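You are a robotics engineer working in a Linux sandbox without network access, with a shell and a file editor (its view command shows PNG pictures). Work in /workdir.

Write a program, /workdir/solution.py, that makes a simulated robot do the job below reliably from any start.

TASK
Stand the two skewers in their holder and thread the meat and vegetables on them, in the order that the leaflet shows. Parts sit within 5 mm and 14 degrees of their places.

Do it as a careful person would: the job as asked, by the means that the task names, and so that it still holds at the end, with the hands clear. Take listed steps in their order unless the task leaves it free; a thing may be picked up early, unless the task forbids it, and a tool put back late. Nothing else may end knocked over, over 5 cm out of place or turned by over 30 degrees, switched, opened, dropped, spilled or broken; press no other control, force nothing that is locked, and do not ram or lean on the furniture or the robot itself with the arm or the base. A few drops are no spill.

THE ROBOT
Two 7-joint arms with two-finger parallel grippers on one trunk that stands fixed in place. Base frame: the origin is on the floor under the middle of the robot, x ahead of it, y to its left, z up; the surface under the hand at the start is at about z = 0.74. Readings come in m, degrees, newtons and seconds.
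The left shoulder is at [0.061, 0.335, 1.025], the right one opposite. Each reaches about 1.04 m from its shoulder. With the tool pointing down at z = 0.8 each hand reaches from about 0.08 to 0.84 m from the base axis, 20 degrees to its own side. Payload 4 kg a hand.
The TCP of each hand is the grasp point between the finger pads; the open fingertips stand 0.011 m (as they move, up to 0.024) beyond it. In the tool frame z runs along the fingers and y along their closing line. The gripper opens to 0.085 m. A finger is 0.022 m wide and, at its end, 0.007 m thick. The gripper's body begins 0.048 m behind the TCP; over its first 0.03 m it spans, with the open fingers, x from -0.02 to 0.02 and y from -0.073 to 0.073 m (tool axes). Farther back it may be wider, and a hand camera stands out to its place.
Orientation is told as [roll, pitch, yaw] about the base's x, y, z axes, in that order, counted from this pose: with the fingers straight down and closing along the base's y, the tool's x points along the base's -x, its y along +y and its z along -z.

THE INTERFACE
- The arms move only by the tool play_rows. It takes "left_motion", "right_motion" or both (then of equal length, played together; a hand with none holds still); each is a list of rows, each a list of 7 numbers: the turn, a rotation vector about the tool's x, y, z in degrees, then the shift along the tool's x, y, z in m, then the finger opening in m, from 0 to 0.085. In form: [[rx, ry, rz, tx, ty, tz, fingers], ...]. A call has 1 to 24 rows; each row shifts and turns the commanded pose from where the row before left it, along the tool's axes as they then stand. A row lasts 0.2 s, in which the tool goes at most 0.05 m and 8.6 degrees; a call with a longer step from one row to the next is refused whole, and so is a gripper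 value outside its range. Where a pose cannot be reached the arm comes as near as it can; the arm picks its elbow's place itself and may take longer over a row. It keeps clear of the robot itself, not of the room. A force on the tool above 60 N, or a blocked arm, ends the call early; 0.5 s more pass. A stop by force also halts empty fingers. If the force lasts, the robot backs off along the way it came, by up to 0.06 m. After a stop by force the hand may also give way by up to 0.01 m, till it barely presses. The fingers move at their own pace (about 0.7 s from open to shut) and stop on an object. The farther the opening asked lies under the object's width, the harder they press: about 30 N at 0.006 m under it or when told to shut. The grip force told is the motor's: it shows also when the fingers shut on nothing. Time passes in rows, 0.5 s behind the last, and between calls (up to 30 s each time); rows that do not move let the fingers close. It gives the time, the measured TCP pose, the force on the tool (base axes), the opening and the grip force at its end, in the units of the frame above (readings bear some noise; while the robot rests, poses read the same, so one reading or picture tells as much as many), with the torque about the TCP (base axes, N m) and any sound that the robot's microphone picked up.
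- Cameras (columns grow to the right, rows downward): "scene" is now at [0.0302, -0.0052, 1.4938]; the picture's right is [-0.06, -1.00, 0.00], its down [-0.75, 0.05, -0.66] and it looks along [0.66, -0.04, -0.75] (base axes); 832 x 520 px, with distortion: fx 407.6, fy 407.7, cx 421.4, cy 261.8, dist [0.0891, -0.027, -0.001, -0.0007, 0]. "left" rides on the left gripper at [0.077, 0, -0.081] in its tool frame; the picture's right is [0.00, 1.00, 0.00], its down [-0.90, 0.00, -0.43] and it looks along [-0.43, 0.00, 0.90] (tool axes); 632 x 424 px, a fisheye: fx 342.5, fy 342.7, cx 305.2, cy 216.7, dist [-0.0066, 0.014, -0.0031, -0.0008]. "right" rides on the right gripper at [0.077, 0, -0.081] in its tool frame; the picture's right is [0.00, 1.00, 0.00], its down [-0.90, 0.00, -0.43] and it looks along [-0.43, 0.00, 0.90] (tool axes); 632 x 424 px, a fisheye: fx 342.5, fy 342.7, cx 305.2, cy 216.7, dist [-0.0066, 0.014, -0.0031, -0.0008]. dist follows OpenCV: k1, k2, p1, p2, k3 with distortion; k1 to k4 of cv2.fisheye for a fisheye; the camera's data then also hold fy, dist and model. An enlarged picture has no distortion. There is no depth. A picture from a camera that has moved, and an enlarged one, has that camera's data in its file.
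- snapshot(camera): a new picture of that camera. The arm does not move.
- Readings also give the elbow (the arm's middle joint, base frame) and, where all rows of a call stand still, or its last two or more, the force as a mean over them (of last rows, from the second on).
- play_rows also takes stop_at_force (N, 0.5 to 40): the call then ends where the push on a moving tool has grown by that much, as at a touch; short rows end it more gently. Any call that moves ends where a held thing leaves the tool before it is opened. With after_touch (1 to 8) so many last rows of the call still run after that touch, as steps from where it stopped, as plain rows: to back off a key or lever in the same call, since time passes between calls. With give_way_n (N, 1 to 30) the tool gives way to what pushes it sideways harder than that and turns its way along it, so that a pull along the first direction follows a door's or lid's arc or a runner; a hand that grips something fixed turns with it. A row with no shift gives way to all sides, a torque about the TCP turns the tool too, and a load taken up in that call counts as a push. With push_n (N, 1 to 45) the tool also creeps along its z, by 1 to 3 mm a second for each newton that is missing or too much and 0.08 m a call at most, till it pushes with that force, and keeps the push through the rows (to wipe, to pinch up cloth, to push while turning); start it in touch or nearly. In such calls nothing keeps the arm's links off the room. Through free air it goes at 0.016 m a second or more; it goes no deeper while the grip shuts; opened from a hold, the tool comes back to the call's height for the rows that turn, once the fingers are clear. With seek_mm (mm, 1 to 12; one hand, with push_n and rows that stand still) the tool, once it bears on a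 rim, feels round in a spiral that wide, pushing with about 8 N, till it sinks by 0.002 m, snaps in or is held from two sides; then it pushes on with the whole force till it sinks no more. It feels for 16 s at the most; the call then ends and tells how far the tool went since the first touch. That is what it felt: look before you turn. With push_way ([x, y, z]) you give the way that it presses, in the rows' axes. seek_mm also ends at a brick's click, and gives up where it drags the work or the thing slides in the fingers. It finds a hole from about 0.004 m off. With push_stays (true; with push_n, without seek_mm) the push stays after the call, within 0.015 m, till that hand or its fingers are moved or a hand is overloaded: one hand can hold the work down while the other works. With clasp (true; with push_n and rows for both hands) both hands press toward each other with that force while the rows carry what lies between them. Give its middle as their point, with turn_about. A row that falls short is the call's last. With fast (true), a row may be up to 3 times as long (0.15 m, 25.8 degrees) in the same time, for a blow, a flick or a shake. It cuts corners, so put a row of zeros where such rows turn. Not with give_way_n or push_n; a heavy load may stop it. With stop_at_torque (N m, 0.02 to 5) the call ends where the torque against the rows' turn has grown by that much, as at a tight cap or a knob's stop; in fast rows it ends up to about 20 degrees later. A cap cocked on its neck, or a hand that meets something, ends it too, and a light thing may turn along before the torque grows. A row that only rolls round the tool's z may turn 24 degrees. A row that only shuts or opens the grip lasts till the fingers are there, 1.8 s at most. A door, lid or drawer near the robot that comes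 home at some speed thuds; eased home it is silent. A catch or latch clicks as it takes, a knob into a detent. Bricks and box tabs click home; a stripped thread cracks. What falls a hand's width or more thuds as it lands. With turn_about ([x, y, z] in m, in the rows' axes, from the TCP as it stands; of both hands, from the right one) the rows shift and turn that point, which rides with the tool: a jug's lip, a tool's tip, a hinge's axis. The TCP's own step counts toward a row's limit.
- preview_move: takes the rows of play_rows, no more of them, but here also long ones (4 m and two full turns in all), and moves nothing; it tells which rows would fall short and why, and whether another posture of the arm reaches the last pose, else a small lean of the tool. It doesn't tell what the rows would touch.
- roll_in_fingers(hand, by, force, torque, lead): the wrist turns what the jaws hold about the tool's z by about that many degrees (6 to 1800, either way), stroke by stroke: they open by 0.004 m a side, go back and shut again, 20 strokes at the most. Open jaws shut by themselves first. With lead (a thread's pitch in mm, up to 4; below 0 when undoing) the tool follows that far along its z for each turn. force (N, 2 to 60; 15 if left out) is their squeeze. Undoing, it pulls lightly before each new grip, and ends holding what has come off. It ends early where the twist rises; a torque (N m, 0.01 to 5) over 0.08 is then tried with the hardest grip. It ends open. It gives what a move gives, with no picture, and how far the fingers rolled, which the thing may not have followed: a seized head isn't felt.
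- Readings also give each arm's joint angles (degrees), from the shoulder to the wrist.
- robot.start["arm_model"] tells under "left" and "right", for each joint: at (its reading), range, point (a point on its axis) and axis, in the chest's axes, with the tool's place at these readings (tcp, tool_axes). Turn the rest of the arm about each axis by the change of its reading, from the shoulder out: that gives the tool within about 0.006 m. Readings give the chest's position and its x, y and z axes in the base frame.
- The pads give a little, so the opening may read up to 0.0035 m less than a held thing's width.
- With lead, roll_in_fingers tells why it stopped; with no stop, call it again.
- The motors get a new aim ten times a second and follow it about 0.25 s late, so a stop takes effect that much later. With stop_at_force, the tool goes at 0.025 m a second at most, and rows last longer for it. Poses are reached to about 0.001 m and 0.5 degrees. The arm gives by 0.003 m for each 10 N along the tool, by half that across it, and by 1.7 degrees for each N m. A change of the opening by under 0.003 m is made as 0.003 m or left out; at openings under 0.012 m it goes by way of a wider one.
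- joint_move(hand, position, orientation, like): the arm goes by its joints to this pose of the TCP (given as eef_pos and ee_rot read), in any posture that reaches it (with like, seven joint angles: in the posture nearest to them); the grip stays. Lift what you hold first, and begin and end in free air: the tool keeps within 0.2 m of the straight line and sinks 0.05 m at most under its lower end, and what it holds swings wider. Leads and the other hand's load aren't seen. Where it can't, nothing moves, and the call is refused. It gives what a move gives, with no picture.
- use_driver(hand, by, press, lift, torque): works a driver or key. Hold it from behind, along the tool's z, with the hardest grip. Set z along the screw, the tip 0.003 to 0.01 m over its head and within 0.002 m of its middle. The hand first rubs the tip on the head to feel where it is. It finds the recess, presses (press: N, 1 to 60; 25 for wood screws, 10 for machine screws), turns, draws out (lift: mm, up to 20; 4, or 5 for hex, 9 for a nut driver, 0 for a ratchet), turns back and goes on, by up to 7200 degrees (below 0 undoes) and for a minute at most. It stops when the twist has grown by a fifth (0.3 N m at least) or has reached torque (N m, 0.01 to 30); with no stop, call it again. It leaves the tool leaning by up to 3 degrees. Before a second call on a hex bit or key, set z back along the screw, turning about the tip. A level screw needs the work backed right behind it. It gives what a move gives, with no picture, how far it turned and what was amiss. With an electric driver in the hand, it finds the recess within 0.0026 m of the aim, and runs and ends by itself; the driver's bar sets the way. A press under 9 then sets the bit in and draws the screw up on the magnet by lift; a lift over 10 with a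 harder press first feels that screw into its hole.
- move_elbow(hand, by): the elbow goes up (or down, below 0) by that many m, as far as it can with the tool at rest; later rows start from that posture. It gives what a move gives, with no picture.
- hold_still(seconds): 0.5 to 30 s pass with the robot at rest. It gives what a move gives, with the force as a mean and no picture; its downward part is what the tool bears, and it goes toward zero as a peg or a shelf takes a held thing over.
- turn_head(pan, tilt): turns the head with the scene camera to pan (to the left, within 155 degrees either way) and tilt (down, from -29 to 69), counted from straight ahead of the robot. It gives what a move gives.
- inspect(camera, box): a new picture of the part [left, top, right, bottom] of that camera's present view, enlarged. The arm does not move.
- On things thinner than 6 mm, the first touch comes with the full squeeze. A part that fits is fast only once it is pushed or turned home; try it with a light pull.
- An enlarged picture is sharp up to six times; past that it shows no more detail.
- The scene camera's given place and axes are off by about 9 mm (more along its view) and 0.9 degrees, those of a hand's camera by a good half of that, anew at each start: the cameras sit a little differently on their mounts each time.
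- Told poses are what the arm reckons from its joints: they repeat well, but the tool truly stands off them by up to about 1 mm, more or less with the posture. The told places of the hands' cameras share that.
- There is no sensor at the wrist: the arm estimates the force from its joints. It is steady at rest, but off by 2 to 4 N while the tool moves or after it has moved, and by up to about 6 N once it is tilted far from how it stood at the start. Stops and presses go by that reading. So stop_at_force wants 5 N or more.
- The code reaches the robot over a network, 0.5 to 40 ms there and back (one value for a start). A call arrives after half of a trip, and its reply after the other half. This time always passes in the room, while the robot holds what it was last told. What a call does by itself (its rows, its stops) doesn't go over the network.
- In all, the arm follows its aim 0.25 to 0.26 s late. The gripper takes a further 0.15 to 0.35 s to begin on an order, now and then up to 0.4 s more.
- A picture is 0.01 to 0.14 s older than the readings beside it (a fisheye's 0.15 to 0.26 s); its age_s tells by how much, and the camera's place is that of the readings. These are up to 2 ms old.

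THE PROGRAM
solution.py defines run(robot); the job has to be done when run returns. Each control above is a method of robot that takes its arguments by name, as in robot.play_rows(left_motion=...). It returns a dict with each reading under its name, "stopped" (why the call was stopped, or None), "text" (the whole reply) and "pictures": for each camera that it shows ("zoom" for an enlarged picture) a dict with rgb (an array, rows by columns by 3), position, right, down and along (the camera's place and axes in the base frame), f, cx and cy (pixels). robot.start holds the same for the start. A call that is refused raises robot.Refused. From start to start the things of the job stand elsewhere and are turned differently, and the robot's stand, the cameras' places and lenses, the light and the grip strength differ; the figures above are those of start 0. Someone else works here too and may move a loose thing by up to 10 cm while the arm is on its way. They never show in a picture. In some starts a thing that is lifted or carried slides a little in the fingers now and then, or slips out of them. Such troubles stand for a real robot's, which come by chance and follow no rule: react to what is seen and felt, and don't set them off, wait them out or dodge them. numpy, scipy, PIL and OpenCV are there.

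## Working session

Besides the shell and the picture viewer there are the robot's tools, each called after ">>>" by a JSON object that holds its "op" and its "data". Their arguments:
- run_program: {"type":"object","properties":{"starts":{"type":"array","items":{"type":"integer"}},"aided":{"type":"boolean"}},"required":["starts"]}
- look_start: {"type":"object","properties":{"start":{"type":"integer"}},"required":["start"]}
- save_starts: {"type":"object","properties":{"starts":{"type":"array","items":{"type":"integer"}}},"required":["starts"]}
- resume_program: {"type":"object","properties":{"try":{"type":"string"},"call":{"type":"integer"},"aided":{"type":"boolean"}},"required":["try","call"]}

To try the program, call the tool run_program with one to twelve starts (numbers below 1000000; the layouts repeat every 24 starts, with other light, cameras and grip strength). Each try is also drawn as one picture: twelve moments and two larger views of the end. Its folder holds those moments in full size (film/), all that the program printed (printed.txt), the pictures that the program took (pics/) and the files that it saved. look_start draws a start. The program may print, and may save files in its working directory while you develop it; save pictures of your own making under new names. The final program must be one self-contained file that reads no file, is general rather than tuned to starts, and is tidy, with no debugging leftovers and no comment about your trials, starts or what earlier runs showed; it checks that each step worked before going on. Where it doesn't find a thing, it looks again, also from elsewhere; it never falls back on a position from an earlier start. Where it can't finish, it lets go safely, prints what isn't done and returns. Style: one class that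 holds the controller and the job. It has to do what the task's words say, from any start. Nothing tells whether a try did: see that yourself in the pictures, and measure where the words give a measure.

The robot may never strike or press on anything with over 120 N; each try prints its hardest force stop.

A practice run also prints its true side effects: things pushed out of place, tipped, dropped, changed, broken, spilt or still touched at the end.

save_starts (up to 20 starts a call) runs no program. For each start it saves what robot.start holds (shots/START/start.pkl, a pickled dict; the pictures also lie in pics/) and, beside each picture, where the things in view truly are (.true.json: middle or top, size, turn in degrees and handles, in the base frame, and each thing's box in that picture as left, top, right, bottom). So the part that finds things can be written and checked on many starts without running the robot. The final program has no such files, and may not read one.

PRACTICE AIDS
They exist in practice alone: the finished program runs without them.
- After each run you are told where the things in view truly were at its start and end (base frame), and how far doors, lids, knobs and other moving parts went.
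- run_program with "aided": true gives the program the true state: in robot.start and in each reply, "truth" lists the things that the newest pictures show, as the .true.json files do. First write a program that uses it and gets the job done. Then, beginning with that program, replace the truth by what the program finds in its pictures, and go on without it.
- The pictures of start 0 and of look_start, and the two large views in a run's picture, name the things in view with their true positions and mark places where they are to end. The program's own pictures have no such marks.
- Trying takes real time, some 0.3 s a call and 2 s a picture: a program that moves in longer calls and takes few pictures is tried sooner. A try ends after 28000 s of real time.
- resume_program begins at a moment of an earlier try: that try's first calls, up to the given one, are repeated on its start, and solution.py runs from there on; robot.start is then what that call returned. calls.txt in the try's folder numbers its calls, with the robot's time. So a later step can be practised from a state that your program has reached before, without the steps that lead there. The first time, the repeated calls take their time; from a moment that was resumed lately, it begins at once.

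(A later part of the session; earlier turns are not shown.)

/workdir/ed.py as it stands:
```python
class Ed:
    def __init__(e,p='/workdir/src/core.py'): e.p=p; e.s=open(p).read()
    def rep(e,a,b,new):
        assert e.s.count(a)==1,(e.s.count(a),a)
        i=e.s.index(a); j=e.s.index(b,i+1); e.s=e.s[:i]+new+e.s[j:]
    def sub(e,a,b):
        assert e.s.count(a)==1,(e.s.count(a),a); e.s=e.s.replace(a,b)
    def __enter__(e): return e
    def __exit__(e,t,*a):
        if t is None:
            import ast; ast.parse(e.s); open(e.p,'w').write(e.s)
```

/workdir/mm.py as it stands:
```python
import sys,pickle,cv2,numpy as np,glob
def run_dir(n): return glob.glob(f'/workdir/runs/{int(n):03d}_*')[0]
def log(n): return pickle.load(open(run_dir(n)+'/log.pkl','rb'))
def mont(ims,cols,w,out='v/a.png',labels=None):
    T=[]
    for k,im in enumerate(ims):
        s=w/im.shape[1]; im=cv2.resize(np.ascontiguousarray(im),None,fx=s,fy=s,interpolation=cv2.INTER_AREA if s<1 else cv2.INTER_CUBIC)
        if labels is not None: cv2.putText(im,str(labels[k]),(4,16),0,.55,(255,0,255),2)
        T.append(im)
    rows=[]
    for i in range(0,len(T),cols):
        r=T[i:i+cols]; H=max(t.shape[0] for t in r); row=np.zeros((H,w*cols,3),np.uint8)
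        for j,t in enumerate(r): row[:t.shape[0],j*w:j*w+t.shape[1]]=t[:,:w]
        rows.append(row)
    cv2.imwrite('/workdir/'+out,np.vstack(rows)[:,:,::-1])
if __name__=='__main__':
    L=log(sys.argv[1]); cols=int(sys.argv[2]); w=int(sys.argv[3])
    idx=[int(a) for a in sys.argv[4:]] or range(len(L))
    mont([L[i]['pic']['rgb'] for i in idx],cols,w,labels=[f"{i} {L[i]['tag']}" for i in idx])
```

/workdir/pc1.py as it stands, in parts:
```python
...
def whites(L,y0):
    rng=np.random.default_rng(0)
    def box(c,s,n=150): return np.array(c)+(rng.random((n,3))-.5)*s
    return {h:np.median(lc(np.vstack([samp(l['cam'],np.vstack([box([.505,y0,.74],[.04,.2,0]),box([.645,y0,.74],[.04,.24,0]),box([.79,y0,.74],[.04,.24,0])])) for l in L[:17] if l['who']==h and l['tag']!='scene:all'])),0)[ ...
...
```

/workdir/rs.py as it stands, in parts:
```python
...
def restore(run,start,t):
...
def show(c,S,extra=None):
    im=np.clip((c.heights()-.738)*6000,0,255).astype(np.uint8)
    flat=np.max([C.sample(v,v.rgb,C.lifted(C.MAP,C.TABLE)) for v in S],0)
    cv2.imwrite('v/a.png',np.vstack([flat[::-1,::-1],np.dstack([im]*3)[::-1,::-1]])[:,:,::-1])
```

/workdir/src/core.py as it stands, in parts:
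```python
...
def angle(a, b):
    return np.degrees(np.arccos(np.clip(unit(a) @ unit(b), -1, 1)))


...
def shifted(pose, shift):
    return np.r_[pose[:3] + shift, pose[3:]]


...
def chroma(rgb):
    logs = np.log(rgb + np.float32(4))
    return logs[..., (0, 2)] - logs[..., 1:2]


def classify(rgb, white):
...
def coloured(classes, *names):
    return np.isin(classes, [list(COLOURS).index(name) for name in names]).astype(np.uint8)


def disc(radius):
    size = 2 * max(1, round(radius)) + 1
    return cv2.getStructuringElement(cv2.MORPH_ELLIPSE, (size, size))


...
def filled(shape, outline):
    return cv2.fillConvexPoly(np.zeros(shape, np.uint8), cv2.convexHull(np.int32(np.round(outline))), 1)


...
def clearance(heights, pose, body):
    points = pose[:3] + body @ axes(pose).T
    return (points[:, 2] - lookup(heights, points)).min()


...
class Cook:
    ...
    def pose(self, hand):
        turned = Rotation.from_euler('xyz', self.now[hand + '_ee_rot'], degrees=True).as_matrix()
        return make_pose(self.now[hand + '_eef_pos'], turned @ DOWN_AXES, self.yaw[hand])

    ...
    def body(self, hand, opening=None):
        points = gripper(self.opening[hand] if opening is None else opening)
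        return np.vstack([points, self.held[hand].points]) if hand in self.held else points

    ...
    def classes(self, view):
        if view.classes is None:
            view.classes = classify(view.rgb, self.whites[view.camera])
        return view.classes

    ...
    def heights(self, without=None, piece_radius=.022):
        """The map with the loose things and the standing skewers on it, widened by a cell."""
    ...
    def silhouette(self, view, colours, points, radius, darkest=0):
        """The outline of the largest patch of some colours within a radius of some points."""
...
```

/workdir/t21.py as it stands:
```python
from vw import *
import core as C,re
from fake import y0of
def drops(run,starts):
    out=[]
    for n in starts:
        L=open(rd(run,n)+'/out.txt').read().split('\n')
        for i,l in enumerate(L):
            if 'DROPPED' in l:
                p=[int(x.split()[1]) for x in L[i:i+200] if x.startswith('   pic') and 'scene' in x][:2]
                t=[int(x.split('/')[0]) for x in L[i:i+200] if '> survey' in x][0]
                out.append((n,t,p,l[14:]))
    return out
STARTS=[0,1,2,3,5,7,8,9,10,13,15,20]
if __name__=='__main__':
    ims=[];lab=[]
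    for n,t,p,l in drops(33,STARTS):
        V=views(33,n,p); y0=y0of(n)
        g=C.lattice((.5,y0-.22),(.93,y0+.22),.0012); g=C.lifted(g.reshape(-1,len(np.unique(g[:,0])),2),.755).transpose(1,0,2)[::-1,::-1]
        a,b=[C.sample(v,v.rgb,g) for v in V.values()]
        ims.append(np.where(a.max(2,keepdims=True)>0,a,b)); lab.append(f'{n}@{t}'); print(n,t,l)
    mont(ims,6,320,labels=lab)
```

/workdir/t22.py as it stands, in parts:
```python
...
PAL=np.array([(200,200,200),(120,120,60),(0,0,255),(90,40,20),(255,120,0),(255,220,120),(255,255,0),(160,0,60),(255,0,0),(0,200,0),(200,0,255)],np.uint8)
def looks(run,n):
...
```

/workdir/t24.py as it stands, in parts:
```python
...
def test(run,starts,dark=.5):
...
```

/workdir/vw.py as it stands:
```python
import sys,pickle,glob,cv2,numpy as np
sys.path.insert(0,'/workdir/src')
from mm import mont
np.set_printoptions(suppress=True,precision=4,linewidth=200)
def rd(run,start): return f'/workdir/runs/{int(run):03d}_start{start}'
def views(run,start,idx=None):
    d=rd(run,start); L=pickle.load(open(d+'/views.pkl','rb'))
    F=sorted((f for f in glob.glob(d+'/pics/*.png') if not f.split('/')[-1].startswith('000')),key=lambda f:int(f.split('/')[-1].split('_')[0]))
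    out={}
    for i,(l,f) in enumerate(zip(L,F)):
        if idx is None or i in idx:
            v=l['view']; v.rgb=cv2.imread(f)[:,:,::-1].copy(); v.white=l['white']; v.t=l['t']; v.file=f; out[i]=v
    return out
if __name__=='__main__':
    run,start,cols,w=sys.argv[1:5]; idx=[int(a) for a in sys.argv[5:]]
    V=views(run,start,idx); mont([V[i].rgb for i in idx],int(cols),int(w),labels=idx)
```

```bash
cd /workdir; cat rs.py; cat src/devwrap.py; cat src/droptest.py; ls runs/035_start13 | head -20; grep -n "" runs/035_start13/calls.txt | sed -n '345,372p' | cut -c1-200
```

```text
"""restore(run,start,t): a Cook in the logged state of the step that was running at time t, with that step's survey."""
from vw import *
from fake import *
import re
from types import SimpleNamespace as NS
def restore(run,start,t):
    st=[pickle.loads(s) for s in pickle.load(open(rd(run,start)+'/states.pkl','rb'))]
    d=[s for s in st if s['now']['t']<=t][-1]; L=open(rd(run,start)+'/out.txt').read().split('\n')
    i=[i for i,l in enumerate(L) if '> survey' in l and int(l.split('/')[0])<=t][-1]
    p=[int(x.split()[1]) for x in L[i:i+300] if x.startswith('   pic') and 'scene' in x][:2]
    f=Fake(start); c=C.Cook(f); g=c.ground; vars(c).update({k:v for k,v in d.items() if k not in('ground','now')}); c.ground=g
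    last={}
    for l in L:
        m=re.match(r'   mv (\d+) (.) .* q \[([^\]]*)\]',l) or re.match(r'   elbow (\d+) (.)\w+ \[([^\]]*)\]',l)
        if m and int(m[1])<=t: last['left' if m[2]=='l' else 'right']=np.array(m[3].split(),float)
    f.q.update(last); f.k.arms=c.arms; c.now=f.reply()
    for h in C.SIDE: c.yaw[h]=180
    V=views(run,start,p); S=[V[i] for i in p]; tb=c.chart(S); c.find_pieces(S,tb)
    if len(c.standing)<2: c.find_skewers(S,tb)
    return f,c,S
def show(c,S,extra=None):
    im=np.clip((c.heights()-.738)*6000,0,255).astype(np.uint8)
    flat=np.max([C.sample(v,v.rgb,C.lifted(C.MAP,C.TABLE)) for v in S],0)
    cv2.imwrite('v/a.png',np.vstack([flat[::-1,::-1],np.dstack([im]*3)[::-1,::-1]])[:,:,::-1])


# ======================= dev wrapper (not part of the final program) =======================
import contextlib as _cl, pickle as _pk, time as _tm, traceback as _tb, copy as _cp, builtins as _bi
np.set_printoptions(suppress=True, precision=4, linewidth=200)
_LOG = []; _T0 = _tm.time(); _OPT = {}
def _fmt(v):
    if isinstance(v, SimpleNamespace):
        return '{' + ' '.join('%s=%s' % (k, _fmt(x)) for k, x in vars(v).items() if k in ('kind', 'centre', 'flat', 'hand', 'pose', 'hold', 'width', 'cost', 'put_tilt', 'middle', 'way', 'socket', 'camera', 'laid', 'strength') and not (k == 'centre' and hasattr(v, 'rgb'))) + (' tilt=%.0f yaw=%.0f' % (angle(v.axes[:, 2], UP), bearing(v.axes[:, 0])) if hasattr(v, 'kind') and v.axes is not None else '') + '}'
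    if isinstance(v, np.ndarray):
        if v.shape == (6,): return '[%.1f %.1f %.1f|%.0f %.0f %.0f]' % (*(v[:3] * 1e3), *v[3:])
        return '[' + ' '.join('%.1f' % x for x in v.ravel() * 1e3) + ']' if v.size <= 3 else 'arr'
    if isinstance(v, (list, tuple)): return '(' + ', '.join(_fmt(x) for x in v[:12]) + ')'
    return '%.4f' % v if isinstance(v, float) else str(v)
def _wrap(name, after=None, before=True):
    f = getattr(Cook, name)
    def g(self, *a, **k):
        if before: print('%.0f/%.0f > %s' % (self.now['t'], _tm.time() - _T0, name), *[_fmt(x) for x in a])
        r = f(self, *a, **k)
        if after: after(self, r, *a, **k)
        return r
    setattr(Cook, name, g)
def _truth(self, name, near):
    T = [t for t in getattr(self, '_tr', None) or [] if name in t['name']]
    if not T: return ''
    t = min(T, key=lambda t: np.linalg.norm(np.array(t['centre']) - near)); return 'TRUE %s err %s yaw %s tilt %s' % (t['centre'], _fmt(near - t['centre']), t['yaw'], t['tilt'])
def _pic(self, r, *a, **k):
    v = _cp.copy(r); v.rgb = None; v.classes = None; _LOG.append(dict(view=v, t=self.now['t'], white=self.whites.get(r.camera)))
    print('   pic', len(_LOG) - 1, r.camera, r.rgb.shape[:2])
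def _mv(self, r, hand, way, touch=None, step=.045):
    e = self.pose(hand) - way[-1]; n = self.now
    extra = [l for l in n['text'].split('\n') if not l.startswith(('t:', 'left_', 'right_', 'chest', 'head')) and 'allow a turn' not in l and not l.startswith('stop')]
    print('   mv %.0f' % n['t'], hand[0], len(way), _fmt(way[-1]), 'err', _fmt(e[:3]), 'q', np.round(self.joints(hand)).astype(int), 'ey %.2f' % n[hand + '_elbow'][1], 'g %.1f %.1f' % (n[hand + '_grip_width'] * 1e3, n[hand + '_grip_force']), 'STOP' if n['stopped'] else '')
def _play(self, r, hand, rows, **k):
    n = self.now
    if n['stopped'] or any(w in n['text'] for w in ('out of reach', 'leant', 'thud', 'sound')): print('   !!', [l[:110] for l in n['text'].split('\n') if not l.startswith(('t:', 'left_', 'right_', 'chest', 'head')) and 'allow a turn' not in l], 'F', n[hand + '_wrist_force'], 'g', n[hand + '_grip_width'], n[hand + '_grip_force'])
    if 'leant' in n['text']: _TROUBLE.append('KNOCK %.0f' % n['t'])
_wrap('snapshot', _pic, False); _wrap('zoom', _pic, False); _wrap('move', _mv, False); _wrap('play', _play, False)
_wrap('fingers', lambda s, r, h, *o: print('   fingers', h[0], _fmt(o), s.now[h + '_grip_width'], s.now[h + '_grip_force']), False)
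_wrap('raise_elbow', lambda s, r, h: 'elbow' in s._last and print('   elbow %.0f' % s.now['t'], h, np.round(s.joints(h)).astype(int), s.now[h + '_elbow']), False)
_wrap('prepare', lambda s, r: print('  holder', s.holder, s.sockets, {c: _fmt(m[0] - (0 if c == 'scene' else CAMERA_PLACE)) for c, m in s.mounts.items()}, s.whites))
_wrap('survey', lambda s, r, w: print('  ', ' '.join('%s%s' % (p.kind[:2], np.round(p.centre[:2] * 1e3).astype(int)) for p in s.pieces), _fmt(s.skewers)))
_wrap('examine', lambda s, r, p: print('  ', _fmt(p), _truth(s, p.kind, p.centre)))
_wrap('examine_skewer', lambda s, r, k: print('  ', _fmt(k), _truth(s, 'beech', k.middle + k.way * (LENGTH - HANDLE) / 2)))
for _n in ('plan_move', 'plan_standing', 'plan_laying', 'skewer_in_hand'): _wrap(_n, lambda s, r, *a: print('  %.0f ->' % (_tm.time() - _T0), _fmt(r)))
_wrap('slot_in_hand', lambda s, r, h, k, e: print('   slot', _fmt(r), 'change', _fmt(r - e), _truth(s, k, s.pose(h)[:3] + axes(s.pose(h)) @ r - UP * FOOD[k][0][2])), False)
_wrap('find_blade', lambda s, r, h: print('  blade', _fmt(s.blades[h]), 'vs socket', _fmt(s.blades[h] - s.sockets[h])))
_go = Cook.go
def _g(self, hand, goal, opening=None, then=()):
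    t = _tm.time(); _go(self, hand, goal, opening, then)
_raise = Cook.raise_elbow
def _r(self, hand): self._last = ''; _raise(self, hand)
Cook.raise_elbow = _r
_wrap('untwist', lambda s, r, h: print('   untwisted %.0f' % s.now['t'], np.round(s.joints(h)).astype(int), _fmt(s.pose(h))))
_wrap('follow', lambda s, r, h, st: r or print('   strayed'), False)
_wrap('share', lambda s, r, *a: print('   share %.2f' % r), False)
for _n in ('take', 'put', 'thread', 'stand', 'insert', 'recover', 'square'): _wrap(_n)
_stripe = stripe; _STR = []
def stripe(view, start, end, widths, span):
    r = _stripe(view, start, end, widths, span)
    if len(widths) > 2 and span > .003: print('   stripe %.3f' % r[0], _fmt(r[1] - (start + end) / 2))
    elif len(widths) == 2: _STR.append(r[0])
    if len(_STR) == 18: print('   stripes %.2f %.2f' % (max(_STR[::2]), max(_STR[1::2]))); _STR.clear()
    return r
class _Spy:
    def __init__(s, robot): s.r = robot; s.start = robot.start; s.Refused = robot.Refused; s.cook = None
    def __getattr__(s, n):
        f = getattr(s.r, n)
        def g(**k):
            r = f(**k); s.cook._last = n
            if n in ('snapshot', 'inspect') and r.get('truth'): s.cook._tr = r['truth']
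            return r
        return g
_persist = Cook.persist
def _p(self, done, step, *a):
    if _OPT.get('stop') and _OPT['stop'](self): return False
    def st(*a):
        d = {k: v for k, v in vars(self).items() if k not in ('robot', 'now', 'lenses')}; d['now'] = {k: v for k, v in self.now.items() if k != 'pictures'}
        d['lenses'] = {c: {**p, 'rgb': np.zeros(p['rgb'].shape[:2] + (0,), np.uint8)} for c, p in self.lenses.items()}; d['ground'] = None
        _STATES.append(_pk.dumps(d))
        try: step(*a)
        except RuntimeError as e: _TROUBLE.append('%.0f %s' % (self.now['t'], e)); print('TROUBLE', end=' '); raise
    return _persist(self, done, st, *a)
Cook.persist = _p; _TROUBLE = []; _STATES = []
def run(robot):
    spy = _Spy(robot); c = spy.cook = Cook(spy); err = ''
    with open('out.txt', 'w', buffering=1) as f, _cl.redirect_stdout(f):
        try: c.run()
        except BaseException: err = _tb.format_exc(); print(err)
        finally: _pk.dump(_LOG, open('views.pkl', 'wb')); _pk.dump(_STATES, open('states.pkl', 'wb'))
    print('t %.0f real %.0f pics %d' % (c.now['t'], _tm.time() - _T0, len(_LOG)), 'standing', len(c.standing), 'threaded', [len(v) for v in c.threaded.values()], _TROUBLE[:14], err[-400:])

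# ---- drop test (dev only): opens the fingers at a random moment of a skewer's carry
_play0 = Cook.play; _set0 = Cook.set_in_socket; _D = {'n': 0, 'left': None}
def _set(self, plan):
    if 'rng' not in _D:
        _D['rng'] = np.random.default_rng(int(abs(self.robot.start['left_eef_pos'][0] * 1e4 + self.robot.start['pictures']['scene']['f'] * 100)) + _OPT.get('seed', 0))
    _D['n'] += 1
    _D['left'] = int(_D['rng'].integers(7, 34)) if _D['n'] in (1, 3, 5) or (_D['n'] in (2, 4) and len(self.standing) == 1 and _D['rng'].random() < .5) else None
    try: _set0(self, plan)
    finally: _D['left'] = None
def _pl(self, hand, rows, **k):
    if _D['left'] is not None and hand in self.held and not k:
        moving = [i for i, r in enumerate(rows) if np.abs(r[:6]).max() > 0]
        if _D['left'] < len(moving):
            i = _D['left']; _D['left'] = None
            rows = [list(r) for r in rows[:i + 3]]
            for r in rows[i:]: r[6] = .016
            _play0(self, hand, rows); self.yaw[hand] = self.pose(hand)[3]
            print('   DROPPED at', _fmt(self.pose(hand))); self.opening[hand] = .016
            self.held.pop(hand); raise RuntimeError('test drop')
        _D['left'] -= len(moving)
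    _play0(self, hand, rows, **k)
Cook.play = _pl; Cook.set_in_socket = _set
_OPT['stop'] = lambda s: len(s.standing) == 2 or len(_TROUBLE) > 7
calls.txt
film
film.png
out.txt
pics
printed.txt
solution.py
states.pkl
views.pkl
```

```bash
cd /workdir; sed -n '/351\/459/,/366\/476 > untwist/p' runs/035_start13/out.txt | cut -c1-200; cat > t30.py <<'E'
from rs import *
f,c,S=restore(35,13,367)
print(c.holder,c.sockets,c.standing,c.occupied,c.pose('right'),c.opening)
sk=c.skewers[0]; sk.middle=np.array([691.1,-143.5,768.2])/1e3; sk.way=np.array([800.3,532.2,276.1])/1e3
c.opening['right']=0
H=c.heights(); body=c.body('right'); p=c.pose('right')
for dz in (0,.01,.02,.04,.06,.1,.15,.2):
    print(dz, C.clearance(H,C.shifted(p,C.UP*dz),body))
show(c,S)
E
python t30.py
```

```text
351/459 > stand {middle=[694.0 -146.7 758.0] way=[867.8 497.0 0.0] strength=0.26689455}
351/459 > examine_skewer {middle=[694.0 -146.7 758.0] way=[867.8 497.0 0.0] strength=0.26689455}
   fingers r (0.0850) 0.0851 0.1
   mv 356 r 11 [634.9 -93.1 915.4|197 21 14] err [0.3 0.4 0.3] q [ 29  44  -8  72  33  62 -31] ey -0.19 g 85.1 0.1 
   pic 68 right (632, 632)
   mv 358 r 7 [685.5 -181.4 862.3|197 -21 4] err [0.7 -0.2 0.2] q [ -8  58 -30  56   5  68   6] ey -0.39 g 85.1 0.0 
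   pic 69 right (632, 632)
   {middle=[691.1 -143.5 768.2] way=[800.3 532.2 276.1] strength=0.26689455} TRUE [0.764, -0.111, 0.753] err [-8.1 10.6 37.6] yaw -65.0 tilt 97
358/467 > plan_standing {middle=[691.1 -143.5 768.2] way=[800.3 532.2 276.1] strength=0.26689455} ((-20, 0.0080), (-20, 0.0050), (-10, 0.0050))
  467 -> None
358/467 > plan_laying {middle=[691.1 -143.5 768.2] way=[800.3 532.2 276.1] strength=0.26689455}
  467 -> {hand=right pose=[734.2 -114.8 801.6|214 0 16] width=0.0060 way=[1000.0 0.0 -0.0] laid=[603.6 -82.6 780.3|90 0 0]}
   fingers r (0.0240) 0.0236 0.0
   mv 362 r 6 [734.2 -114.8 846.6|214 0 16] err [-0.1 -0.2 0.6] q [  5  56 -25  60  20  52   6] ey -0.31 g 23.6 0.1 
   pic 70 right (632, 632)
   stripe 0.083 [2.6 -3.9 -0.1]
   mv 365 r 1 [734.2 -114.8 801.6|214 0 16] err [-0.5 0.1 0.2] q [  6  59 -24  62  21  47   6] ey -0.30 g 23.6 0.1 
   fingers r (0) 0.0 24.1
TROUBLE the fingers did not shut on the skewer
366/476 > recover
366/476 > untwist right
[ 0.72  -0.1   -0.192] {'left': array([ 0.72, -0.04]), 'right': array([ 0.72, -0.16])} {'left'} {'left', 'right'} [  0.731  -0.103   0.808 214.577  -0.085  16.358] {'left': 0.03, 'right': 0}
0 -0.12275362817127267
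0.01 -0.11275362817127266
0.02 -0.10275362817127265
0.04 -0.08275362817127263
0.06 -0.06275362817127261
0.1 -0.02275362817127269
0.15 0.027246371828727356
0.2 0.07724637182872729
```

```bash
cd /workdir; python vw.py 35 13 3 500 68 69 70; ls v/
```

```text
C4.pkl
a.png
b.png
cal.pkl
ex.pkl
jd.pkl
land.pkl
m0.png
m1.png
m2.png
m3.png
o0.txt
o1.txt
o2.txt
outl.pkl
res0.txt
res1.txt
res10.txt
res11.txt
res12.txt
res13.txt
res14.txt
res15.txt
res16.txt
res17.txt
res18.txt
res19.txt
res2.txt
res20.txt
res21.txt
res22.txt
res23.txt
res3.txt
res4.txt
res5.txt
res6.txt
res7.txt
res8.txt
res9.txt
resb1.txt
resb2.txt
resb3.txt
resb4.txt
reso17.txt
reso4.txt
ress1.txt
ress10.txt
ress11.txt
ress12.txt
ress13.txt
ress14.txt
ress15.txt
ress16.txt
ress17.txt
ress18.txt
ress19.txt
ress2.txt
ress20.txt
ress21.txt
ress22.txt
ress23.txt
ress24.txt
ress25.txt
ress26.txt
ress27.txt
ress28.txt
ress3.txt
ress4.txt
ress5.txt
ress6.txt
ress7.txt
ress8.txt
ress9.txt
sim0.txt
sim1.txt
sim10.txt
sim11.txt
sim12.txt
sim13.txt
sim14.txt
sim15.txt
sim16.txt
sim17.txt
sim18.txt
sim19.txt
sim2.txt
sim20.txt
sim21.txt
sim22.txt
sim23.txt
sim3.txt
sim4.txt
sim5.txt
sim6.txt
sim7.txt
sim8.txt
sim9.txt
simb1.txt
simb2.txt
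simb3.txt
simb4.txt
simo17.txt
simo4.txt
sims1.txt
sims10.txt
sims11.txt
sims12.txt
sims13.txt
sims14.txt
sims15.txt
sims16.txt
sims17.txt
sims18.txt
sims19.txt
sims2.txt
sims20.txt
sims21.txt
sims22.txt
sims23.txt
sims24.txt
sims25.txt
sims26.txt
sims27.txt
sims28.txt
sims3.txt
sims4.txt
sims5.txt
sims6.txt
sims7.txt
sims8.txt
sims9.txt
```

View /workdir/v/a.png

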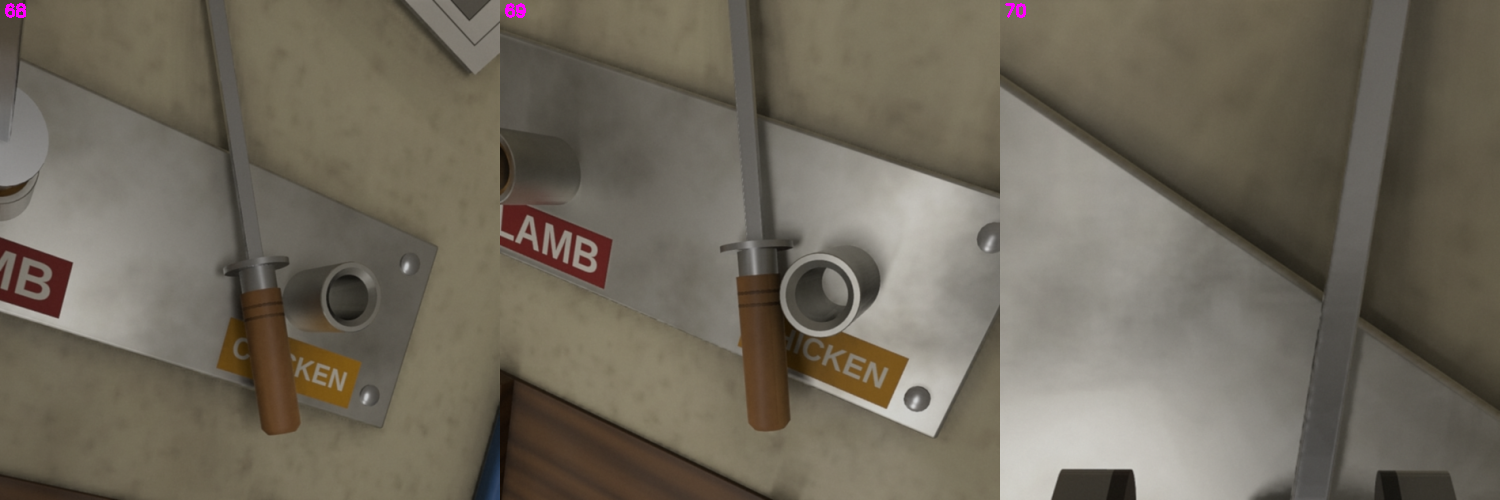

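```bash
cd /workdir; cat t24.py; cat vw.py
```

```text
from t22 import *
from fake import cook
from types import SimpleNamespace as NS
f,c=cook(0)
def test(run,starts,dark=.5):
  for n in starts:
    seen=[]
    for t,m,w,p,tr in looks(run,n):
        if len(p)<2 or any(np.linalg.norm(m-s)<.003 for s in seen) or (abs(m[0]-.693)<.006 and w[1]>.99): continue
        seen.append(m); V=views(run,n,p[:2]); sk=NS(middle=m,way=w); ends=[m-w*.026,m+w*.026]
        try:
            S=[]
            for v in V.values(): c.whites[v.camera]=v.white; v.classes=None; S.append(c.silhouette(v,('handle','chicken'),ends,.034,dark))
            c.locate_skewer(sk,S)
        except RuntimeError as e: print(n,t,e); continue
        ce=sk.middle+sk.way*.081; T=np.array(re.search(r'\[([^\]]*)\]',tr)[1].split(','),float) if tr else None
        yield n,t,abs(w[1])>.99,sk,(ce-T)*1e3 if tr else None,tr
if __name__=='__main__':
  for dark in (.55,.45):
    E=[]
    for n,t,normal,sk,e,tr in test(33,STARTS,dark):
        if normal and e is not None: E.append(e)
        else: print(n,t,(sk.middle*1e3).round(),'pitch %.1f'%np.degrees(np.arcsin(sk.way[2])),e if e is None else e.round(1),tr and tr[tr.index('err'):])
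    print(dark,np.mean(E,0).round(2),np.std(E,0).round(2),np.abs(E).max(0).round(1),len(E))
import sys,pickle,glob,cv2,numpy as np
sys.path.insert(0,'/workdir/src')
from mm import mont
np.set_printoptions(suppress=True,precision=4,linewidth=200)
def rd(run,start): return f'/workdir/runs/{int(run):03d}_start{start}'
def views(run,start,idx=None):
    d=rd(run,start); L=pickle.load(open(d+'/views.pkl','rb'))
    F=sorted((f for f in glob.glob(d+'/pics/*.png') if not f.split('/')[-1].startswith('000')),key=lambda f:int(f.split('/')[-1].split('_')[0]))
    out={}
    for i,(l,f) in enumerate(zip(L,F)):
        if idx is None or i in idx:
            v=l['view']; v.rgb=cv2.imread(f)[:,:,::-1].copy(); v.white=l['white']; v.t=l['t']; v.file=f; out[i]=v
    return out
if __name__=='__main__':
    run,start,cols,w=sys.argv[1:5]; idx=[int(a) for a in sys.argv[5:]]
    V=views(run,start,idx); mont([V[i].rgb for i in idx],int(cols),int(w),labels=idx)
```

```bash
cd /workdir; cat t22.py | head -30; cat > t31.py <<'E'
from t24 import *
E=[]
for run,starts in ((33,STARTS),(35,(0,1,2,3,5,7,8,9,10,13))):
    for n,t,normal,sk,e,tr in test(run,starts,.55):
        if normal and e is not None: E.append(e)
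        else: print(run,n,t,(sk.middle*1e3).round(),'pitch %.1f'%np.degrees(np.arcsin(sk.way[2])),e if e is None else e.round(1),tr and tr[tr.index('err'):])
print(np.mean(E,0).round(2),np.std(E,0).round(2),np.abs(E).max(0).round(1),len(E))
E
python t31.py > v/o0.txt; python - <<'E'
from ed import Ed
with Ed() as e:
    e.sub("for turn in range(-12, 13)]","for turn in range(-20, 21)]")
E
python t31.py > v/o1.txt; cat v/o0.txt; diff v/o0.txt v/o1.txt
```

```text
from t21 import *
PAL=np.array([(200,200,200),(120,120,60),(0,0,255),(90,40,20),(255,120,0),(255,220,120),(255,255,0),(160,0,60),(255,0,0),(0,200,0),(200,0,255)],np.uint8)
def looks(run,n):
    L=open(rd(run,n)+'/out.txt').read().split('\n'); out=[]
    for i,l in enumerate(L):
        if '> examine_skewer' in l:
            m=np.array(re.search(r'middle=\[([^\]]*)\]',l)[1].split(),float)/1e3; w=np.array(re.search(r'way=\[([^\]]*)\]',l)[1].split(),float)/1e3
            p=[];tr=None
            for x in L[i+1:i+80]:
                if x.startswith('   pic'): p.append(int(x.split()[1]))
                if 'TRUE' in x: tr=x[x.index('TRUE'):]
                if 'TROUBLE' in x or '> plan' in x: break
            out.append((int(l.split('/')[0]),m,w,p,tr))
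    return out
if __name__=='__main__':
    ims=[];lab=[]
    for n in STARTS:
        seen=[]
        for t,m,w,p,tr in looks(33,n):
            y0=y0of(n)
            if abs(w[1])>.99 or not p or any(np.linalg.norm(m-s)<.012 for s in seen): continue
            seen.append(m); V=views(33,n,p[:1])
            for i,v in V.items():
                ims+= [v.rgb, PAL[C.classify(v.rgb,v.white)]]; lab+=[f'{n}@{t} {i}']*2
    print(len(ims)); ims=[cv2.resize(i,(240,170),interpolation=cv2.INTER_AREA) for i in ims]; mont(ims,8,240,labels=lab)
1 206 the blade is not where it was
33 1 214 [670. -12. 762.] pitch -5.5 [0.5 1.3 1.5] err [0.5 1.5 1.6] yaw -91.0 tilt 96
33 2 208 [ 607. -111.  753.] pitch -1.5 [-0.5 -1.  -0.2] err [0.7 2.2 -8.5] yaw -125.0 tilt 92
33 3 216 [633. -77. 755.] pitch -1.7 [ 1.4 -1.5  2.3] err [0.7 2.9 -6.1] yaw -91.0 tilt 93
33 5 397 [650. -49. 762.] pitch -5.5 [0.3 0.2 1.2] err [-1.7 3.1 -6.6] yaw 106.0 tilt 96
33 5 609 [621. -12. 755.] pitch -2.5 [ 0.4 -1.3  1.3] err [0.5 -1.2 1.4] yaw 68.0 tilt 92
7 237 the handle is not where it was
33 7 378 [ 758. -201.  760.] pitch -5.2 [-1.2 -0.8 -0.6] err [-1.2 -0.8 -0.7] yaw 127.0 tilt 96
33 7 447 [ 752. -197.  760.] pitch -5.8 [-1.3 -1.6 -1.1] err [-1.4 -1.5 -0.6] yaw 141.0 tilt 96
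33 8 192 [721. -95. 759.] pitch -2.6 None None
33 9 481 [672. -47. 760.] pitch -9.2 [-0.1 -1.1 -5.7] err [-0.2 -0.4 -4.5] yaw 141.0 tilt 96
33 10 272 [646. -71. 762.] pitch -5.8 [ 0.8 -1.5  0.5] err [-3.1 -1.6 -17.2] yaw -86.0 tilt 97
33 10 380 [ 608. -115.  754.] pitch -3.5 [-0.1 -2.5 -2. ] err [-0.2 -2.6 -2.6] yaw 74.0 tilt 91
33 10 440 [ 649. -112.  761.] pitch -6.1 [ 0.1 -0.3 -1. ] err [0.1 -0.2 -0.9] yaw 75.0 tilt 96
13 208 the handle is not where it was
33 13 278 [769. -75. 758.] pitch 0.1 None None
33 15 174 [629. -15. 754.] pitch -1.8 [ 0.7 -0.9  1.6] err [0.8 -0.9 1.8] yaw -111.0 tilt 92
33 15 197 [632.  -9. 754.] pitch -3.2 [ 0.3 -1.4 -1.8] err [0.5 -0.4 -5.1] yaw 60.0 tilt 91
33 20 162 [651. -75. 762.] pitch -5.3 [ 0.9 -2.3  1.2] err [0.8 -2.4 1.3] yaw -98.0 tilt 96
33 20 288 [ 685. -121.  762.] pitch -7.0 [ 0.5 -0.1 -0.7] err [-0.4 -1.8 -8.3] yaw -50.0 tilt 96
35 0 225 [660. -72. 762.] pitch -3.7 [-0.5  2.   3.7] err [-0.5 2.0 3.7] yaw 111.0 tilt 96
35 0 345 [586. -46. 762.] pitch -6.2 [ 0.  -1.7  0.2] err [0.0 -1.7 0.2] yaw -157.0 tilt 97
35 0 375 [652. -85. 763.] pitch -8.7 [ 0.1 -1.3 -2.6] err [0.1 -1.3 -2.6] yaw 75.0 tilt 96
35 1 188 [657. -18. 763.] pitch -5.4 [ 1.3 -0.8  2.8] err [1.3 -0.8 2.8] yaw -95.0 tilt 96
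35 2 193 [ 608. -109.  754.] pitch -1.5 [-0.4 -1.3  1.3] err [-0.3 -1.3 1.2] yaw -126.0 tilt 92
35 3 124 [637. -64. 754.] pitch -1.8 [ 1.1 -1.1  2. ] err [1.1 -1.2 1.9] yaw -104.0 tilt 93
35 5 332 [680. -58. 760.] pitch -4.5 [-0.   0.2  1. ] err [-0.0 0.2 1.0] yaw 86.0 tilt 96
35 5 389 [611. -47. 754.] pitch -2.0 [ 0.8  0.  -0. ] err [0.8 0.0 -0.0] yaw 72.0 tilt 91
7 240 the handle is not where it was
35 7 264 [ 659. -162.  762.] pitch -3.5 [0.2 0.1 3.7] err [0.2 0.1 3.7] yaw -120.0 tilt 96
35 8 169 [ 695. -134.  761.] pitch -4.8 [-0.4  1.2  1.2] err [-0.4 1.2 1.2] yaw 126.0 tilt 96
35 8 305 [ 618. -111.  755.] pitch -5.3 [ 0.7 -0.3 -3.6] err [0.7 -0.3 -3.6] yaw 72.0 tilt 91
35 9 180 [691.  32. 762.] pitch -6.5 [ 0.3  0.9 -0.6] err [0.3 0.9 -0.6] yaw -62.0 tilt 96
35 10 276 [647. -71. 761.] pitch -6.1 [ 0.4 -1.4 -0.3] err [0.4 -1.4 -0.3] yaw -90.0 tilt 96
35 10 401 [619. -94. 754.] pitch -3.2 [ 0.7 -1.6 -0.3] err [0.7 -1.6 -0.3] yaw -107.0 tilt 92
35 10 462 [688. -40. 762.] pitch -2.9 [-0.4 -2.2  5.1] err [-0.4 -2.2 5.1] yaw 49.0 tilt 96
35 13 203 [718. -45. 792.] pitch -15.5 [ 8.3  5.9 -0.3] err [1.5 2.1 3.3] yaw -57.0 tilt 107
35 13 351 [ 680. -175.  714.] pitch 49.8 [-50.  -24.6  22.5] err [-8.1 10.6 37.6] yaw -65.0 tilt 97
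[-0.29 -1.64  1.11] [0.45 0.41 0.68] [1.5 2.7 2.4] 51
38c38
< 35 13 351 [ 680. -175.  714.] pitch 49.8 [-50.  -24.6  22.5] err [-8.1 10.6 37.6] yaw -65.0 tilt 97
---
> 35 13 351 [ 680. -175.  714.] pitch 48.7 [-48.5 -24.5  21.5] err [-8.1 10.6 37.6] yaw -65.0 tilt 97
```

```bash
cd /workdir; cat > t32.py <<'E'
from t24 import *
def tint(v):
    t=C.chroma(cv2.GaussianBlur(v.rgb.astype(np.float32),(0,0),1.2))-v.white; return t[...,0]+1j*t[...,1]
V=views(35,13,[68,69]); ims=[]
for i,v in V.items():
    ims+=[v.rgb,PAL[C.classify(v.rgb,v.white)]]
    T=tint(v); s=632/500
    for name,(x,y) in ((('handle',(275,390)),('label',(350,375)),('label',(232,365))) if i==68 else (('handle',(265,380)),('label',(400,340)),('label',(295,340)))):
        z=T[int(y*s),int(x*s)]; print(i,name,np.degrees(np.angle(z)).round(),abs(z).round(2))
mont(ims,4,380)
for run,starts in ((33,STARTS),(35,(0,1,2,3,5,7,8,9,10,13))):
  for n in starts:
    t,m,w,p,tr=looks(run,n)[0]; v=views(run,n,p[:1])[p[0]]; c.whites[v.camera]=v.white; v.classes=None
    s=c.silhouette(v,('handle','chicken'),[m-w*.026,m+w*.026],.026,.55)
    M=cv2.erode(C.filled(v.rgb.shape[:2],s.outline),C.disc(3))>0; z=tint(v)[M]
    print(run,n,np.percentile(np.degrees(np.angle(z)),[2,50,98]).round(),np.percentile(abs(z),[2,50,98]).round(2), C.coloured(c.classes(v),'handle')[M].mean().round(2))
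E
python t32.py
```

```text
68 handle -46.0 0.41
68 label -76.0 1.23
68 label -73.0 1.05
69 handle -46.0 0.4
69 label 119.0 0.01
69 label -69.0 0.8
33 0 [-56. -53. -44.] [0.33 0.51 0.55] 0.92
33 1 [-57. -54. -45.] [0.38 0.53 0.59] 0.96
33 2 [-56. -54. -44.] [0.34 0.51 0.56] 0.93
33 3 [-56. -53. -44.] [0.34 0.51 0.57] 0.92
33 5 [-57. -53. -46.] [0.39 0.52 0.58] 0.96
33 7 [-56. -53. -44.] [0.34 0.51 0.57] 0.91
33 8 [-56. -53. -44.] [0.33 0.5  0.54] 0.91
33 9 [-57. -53. -45.] [0.34 0.5  0.58] 0.91
33 10 [-57. -53. -45.] [0.35 0.52 0.58] 0.94
33 13 [-56. -53. -43.] [0.34 0.52 0.6 ] 0.88
33 15 [-56. -53. -46.] [0.37 0.52 0.57] 0.95
33 20 [-57. -53. -43.] [0.33 0.51 0.56] 0.93
35 0 [-56. -53. -44.] [0.33 0.51 0.56] 0.92
35 1 [-57. -54. -46.] [0.39 0.53 0.59] 0.97
35 2 [-56. -54. -44.] [0.33 0.51 0.56] 0.93
35 3 [-56. -53. -45.] [0.36 0.52 0.57] 0.95
35 5 [-57. -53. -47.] [0.4  0.52 0.58] 0.96
35 7 [-56. -53. -44.] [0.35 0.52 0.58] 0.92
35 8 [-56. -53. -44.] [0.34 0.51 0.55] 0.92
35 9 [-57. -53. -46.] [0.37 0.51 0.58] 0.94
35 10 [-57. -53. -46.] [0.38 0.51 0.58] 0.96
35 13 [-56. -53. -44.] [0.34 0.52 0.59] 0.91
```

View /workdir/v/a.png

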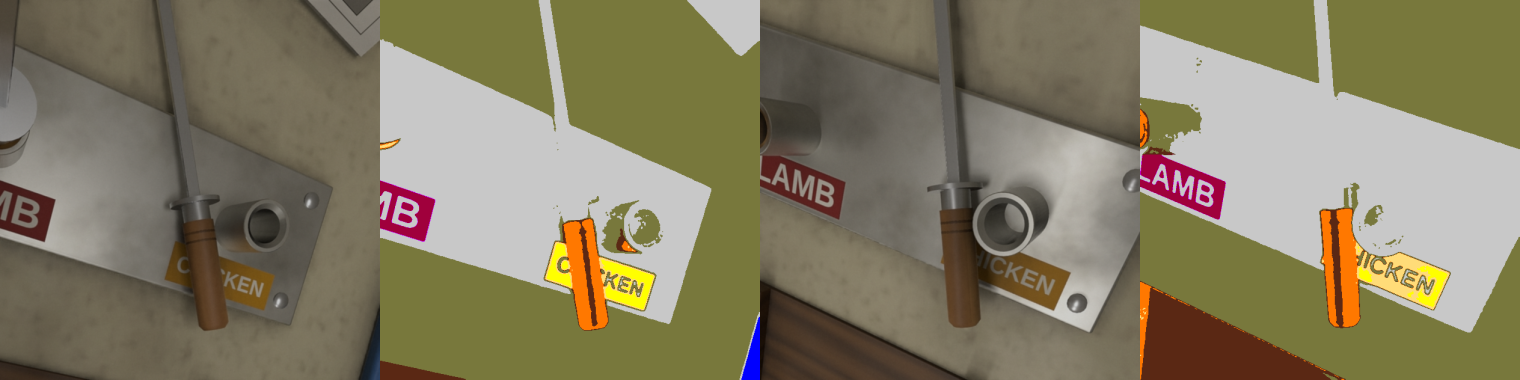

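```bash
cd /workdir; sed -i "s/c.silhouette(v,('handle','chicken'),ends,.034,dark)/c.silhouette(v,('handle',),ends,.034,dark)/" t24.py; python t31.py > v/o2.txt; cut -c1-70 v/o1.txt > v/o0.txt; cut -c1-70 v/o2.txt | diff v/o0.txt - | cut -c1-90
```

```text
5,6c5,6
< 33 5 397 [650. -49. 762.] pitch -5.5 [0.3 0.2 1.2] err [-1.7 3.1 -6.6]
< 33 5 609 [621. -12. 755.] pitch -2.5 [ 0.4 -1.3  1.3] err [0.5 -1.2 1.
---
> 33 5 397 [650. -49. 761.] pitch -4.9 [0.1 0.1 1.4] err [-1.7 3.1 -6.6]
> 33 5 609 [621. -12. 755.] pitch -2.7 [ 0.5 -1.3  1.3] err [0.5 -1.2 1.
8,9c8,9
< 33 7 378 [ 758. -201.  760.] pitch -5.2 [-1.2 -0.8 -0.6] err [-1.2 -0.
< 33 7 447 [ 752. -197.  760.] pitch -5.8 [-1.3 -1.6 -1.1] err [-1.4 -1.
---
> 33 7 378 [ 758. -201.  759.] pitch -4.9 [-1.1 -0.7 -0.5] err [-1.2 -0.
> 33 7 447 [ 753. -196.  760.] pitch -5.5 [-1.2 -1.4 -0.9] err [-1.4 -1.
11,14c11,14
< 33 9 481 [672. -47. 760.] pitch -9.2 [-0.1 -1.1 -5.7] err [-0.2 -0.4 -
< 33 10 272 [646. -71. 762.] pitch -5.8 [ 0.8 -1.5  0.5] err [-3.1 -1.6 
< 33 10 380 [ 608. -115.  754.] pitch -3.5 [-0.1 -2.5 -2. ] err [-0.2 -2
< 33 10 440 [ 649. -112.  761.] pitch -6.1 [ 0.1 -0.3 -1. ] err [0.1 -0.
---
> 33 9 481 [672. -47. 760.] pitch -9.1 [ 0.1 -1.  -5.6] err [-0.2 -0.4 -
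> 33 10 272 [646. -71. 762.] pitch -6.0 [ 0.8 -1.5  0.3] err [-3.1 -1.6 
> 33 10 380 [ 608. -115.  755.] pitch -3.7 [-0.1 -2.4 -1.7] err [-0.2 -2
> 33 10 440 [ 649. -112.  761.] pitch -6.3 [ 0.1 -0.3 -1. ] err [0.1 -0.
18c18
< 33 15 197 [632.  -9. 754.] pitch -3.2 [ 0.3 -1.4 -1.8] err [0.5 -0.4 -
---
> 33 15 197 [632.  -9. 754.] pitch -3.2 [ 0.4 -1.4 -1.7] err [0.5 -0.4 -
20c20
< 33 20 288 [ 685. -121.  762.] pitch -7.0 [ 0.5 -0.1 -0.7] err [-0.4 -1
---
> 33 20 288 [ 685. -121.  761.] pitch -6.5 [ 0.8 -0.1 -0.7] err [-0.4 -1
27,28c27,28
< 35 5 332 [680. -58. 760.] pitch -4.5 [-0.   0.2  1. ] err [-0.0 0.2 1.
< 35 5 389 [611. -47. 754.] pitch -2.0 [ 0.8  0.  -0. ] err [0.8 0.0 -0.
---
> 35 5 332 [680. -58. 760.] pitch -4.2 [0.2 0.4 1.3] err [-0.0 0.2 1.0] 
> 35 5 389 [611. -47. 754.] pitch -2.3 [ 0.9  0.1 -0.1] err [0.8 0.0 -0.
31,32c31,32
< 35 8 169 [ 695. -134.  761.] pitch -4.8 [-0.4  1.2  1.2] err [-0.4 1.2
< 35 8 305 [ 618. -111.  755.] pitch -5.3 [ 0.7 -0.3 -3.6] err [0.7 -0.3
---
> 35 8 169 [ 695. -134.  762.] pitch -5.2 [-0.2  1.3  1.4] err [-0.4 1.2
> 35 8 305 [ 617. -112.  750.] pitch -1.7 [-0.3  0.1 -3. ] err [0.7 -0.3
34,36c34,36
< 35 10 276 [647. -71. 761.] pitch -6.1 [ 0.4 -1.4 -0.3] err [0.4 -1.4 -
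< 35 10 401 [619. -94. 754.] pitch -3.2 [ 0.7 -1.6 -0.3] err [0.7 -1.6 -
< 35 10 462 [688. -40. 762.] pitch -2.9 [-0.4 -2.2  5.1] err [-0.4 -2.2 
---
> 35 10 276 [647. -71. 761.] pitch -6.2 [ 0.4 -1.5 -0.3] err [0.4 -1.4 -
> 35 10 401 [619. -94. 754.] pitch -3.4 [ 0.7 -1.6 -0.4] err [0.7 -1.6 -
> 35 10 462 [688. -40. 762.] pitch -2.8 [-0.4 -2.2  5.3] err [-0.4 -2.2 
38,39c38,39
< 35 13 351 [ 680. -175.  714.] pitch 48.7 [-48.5 -24.5  21.5] err [-8.1
< [-0.29 -1.64  1.11] [0.45 0.41 0.68] [1.5 2.7 2.4] 51
---
> 35 13 351 [ 692. -145.  764.] pitch -11.4 [-0.5  0.9 -5. ] err [-8.1 1
> [-0.29 -1.66  1.11] [0.45 0.41 0.7 ] [1.5 2.7 2.5] 51
```

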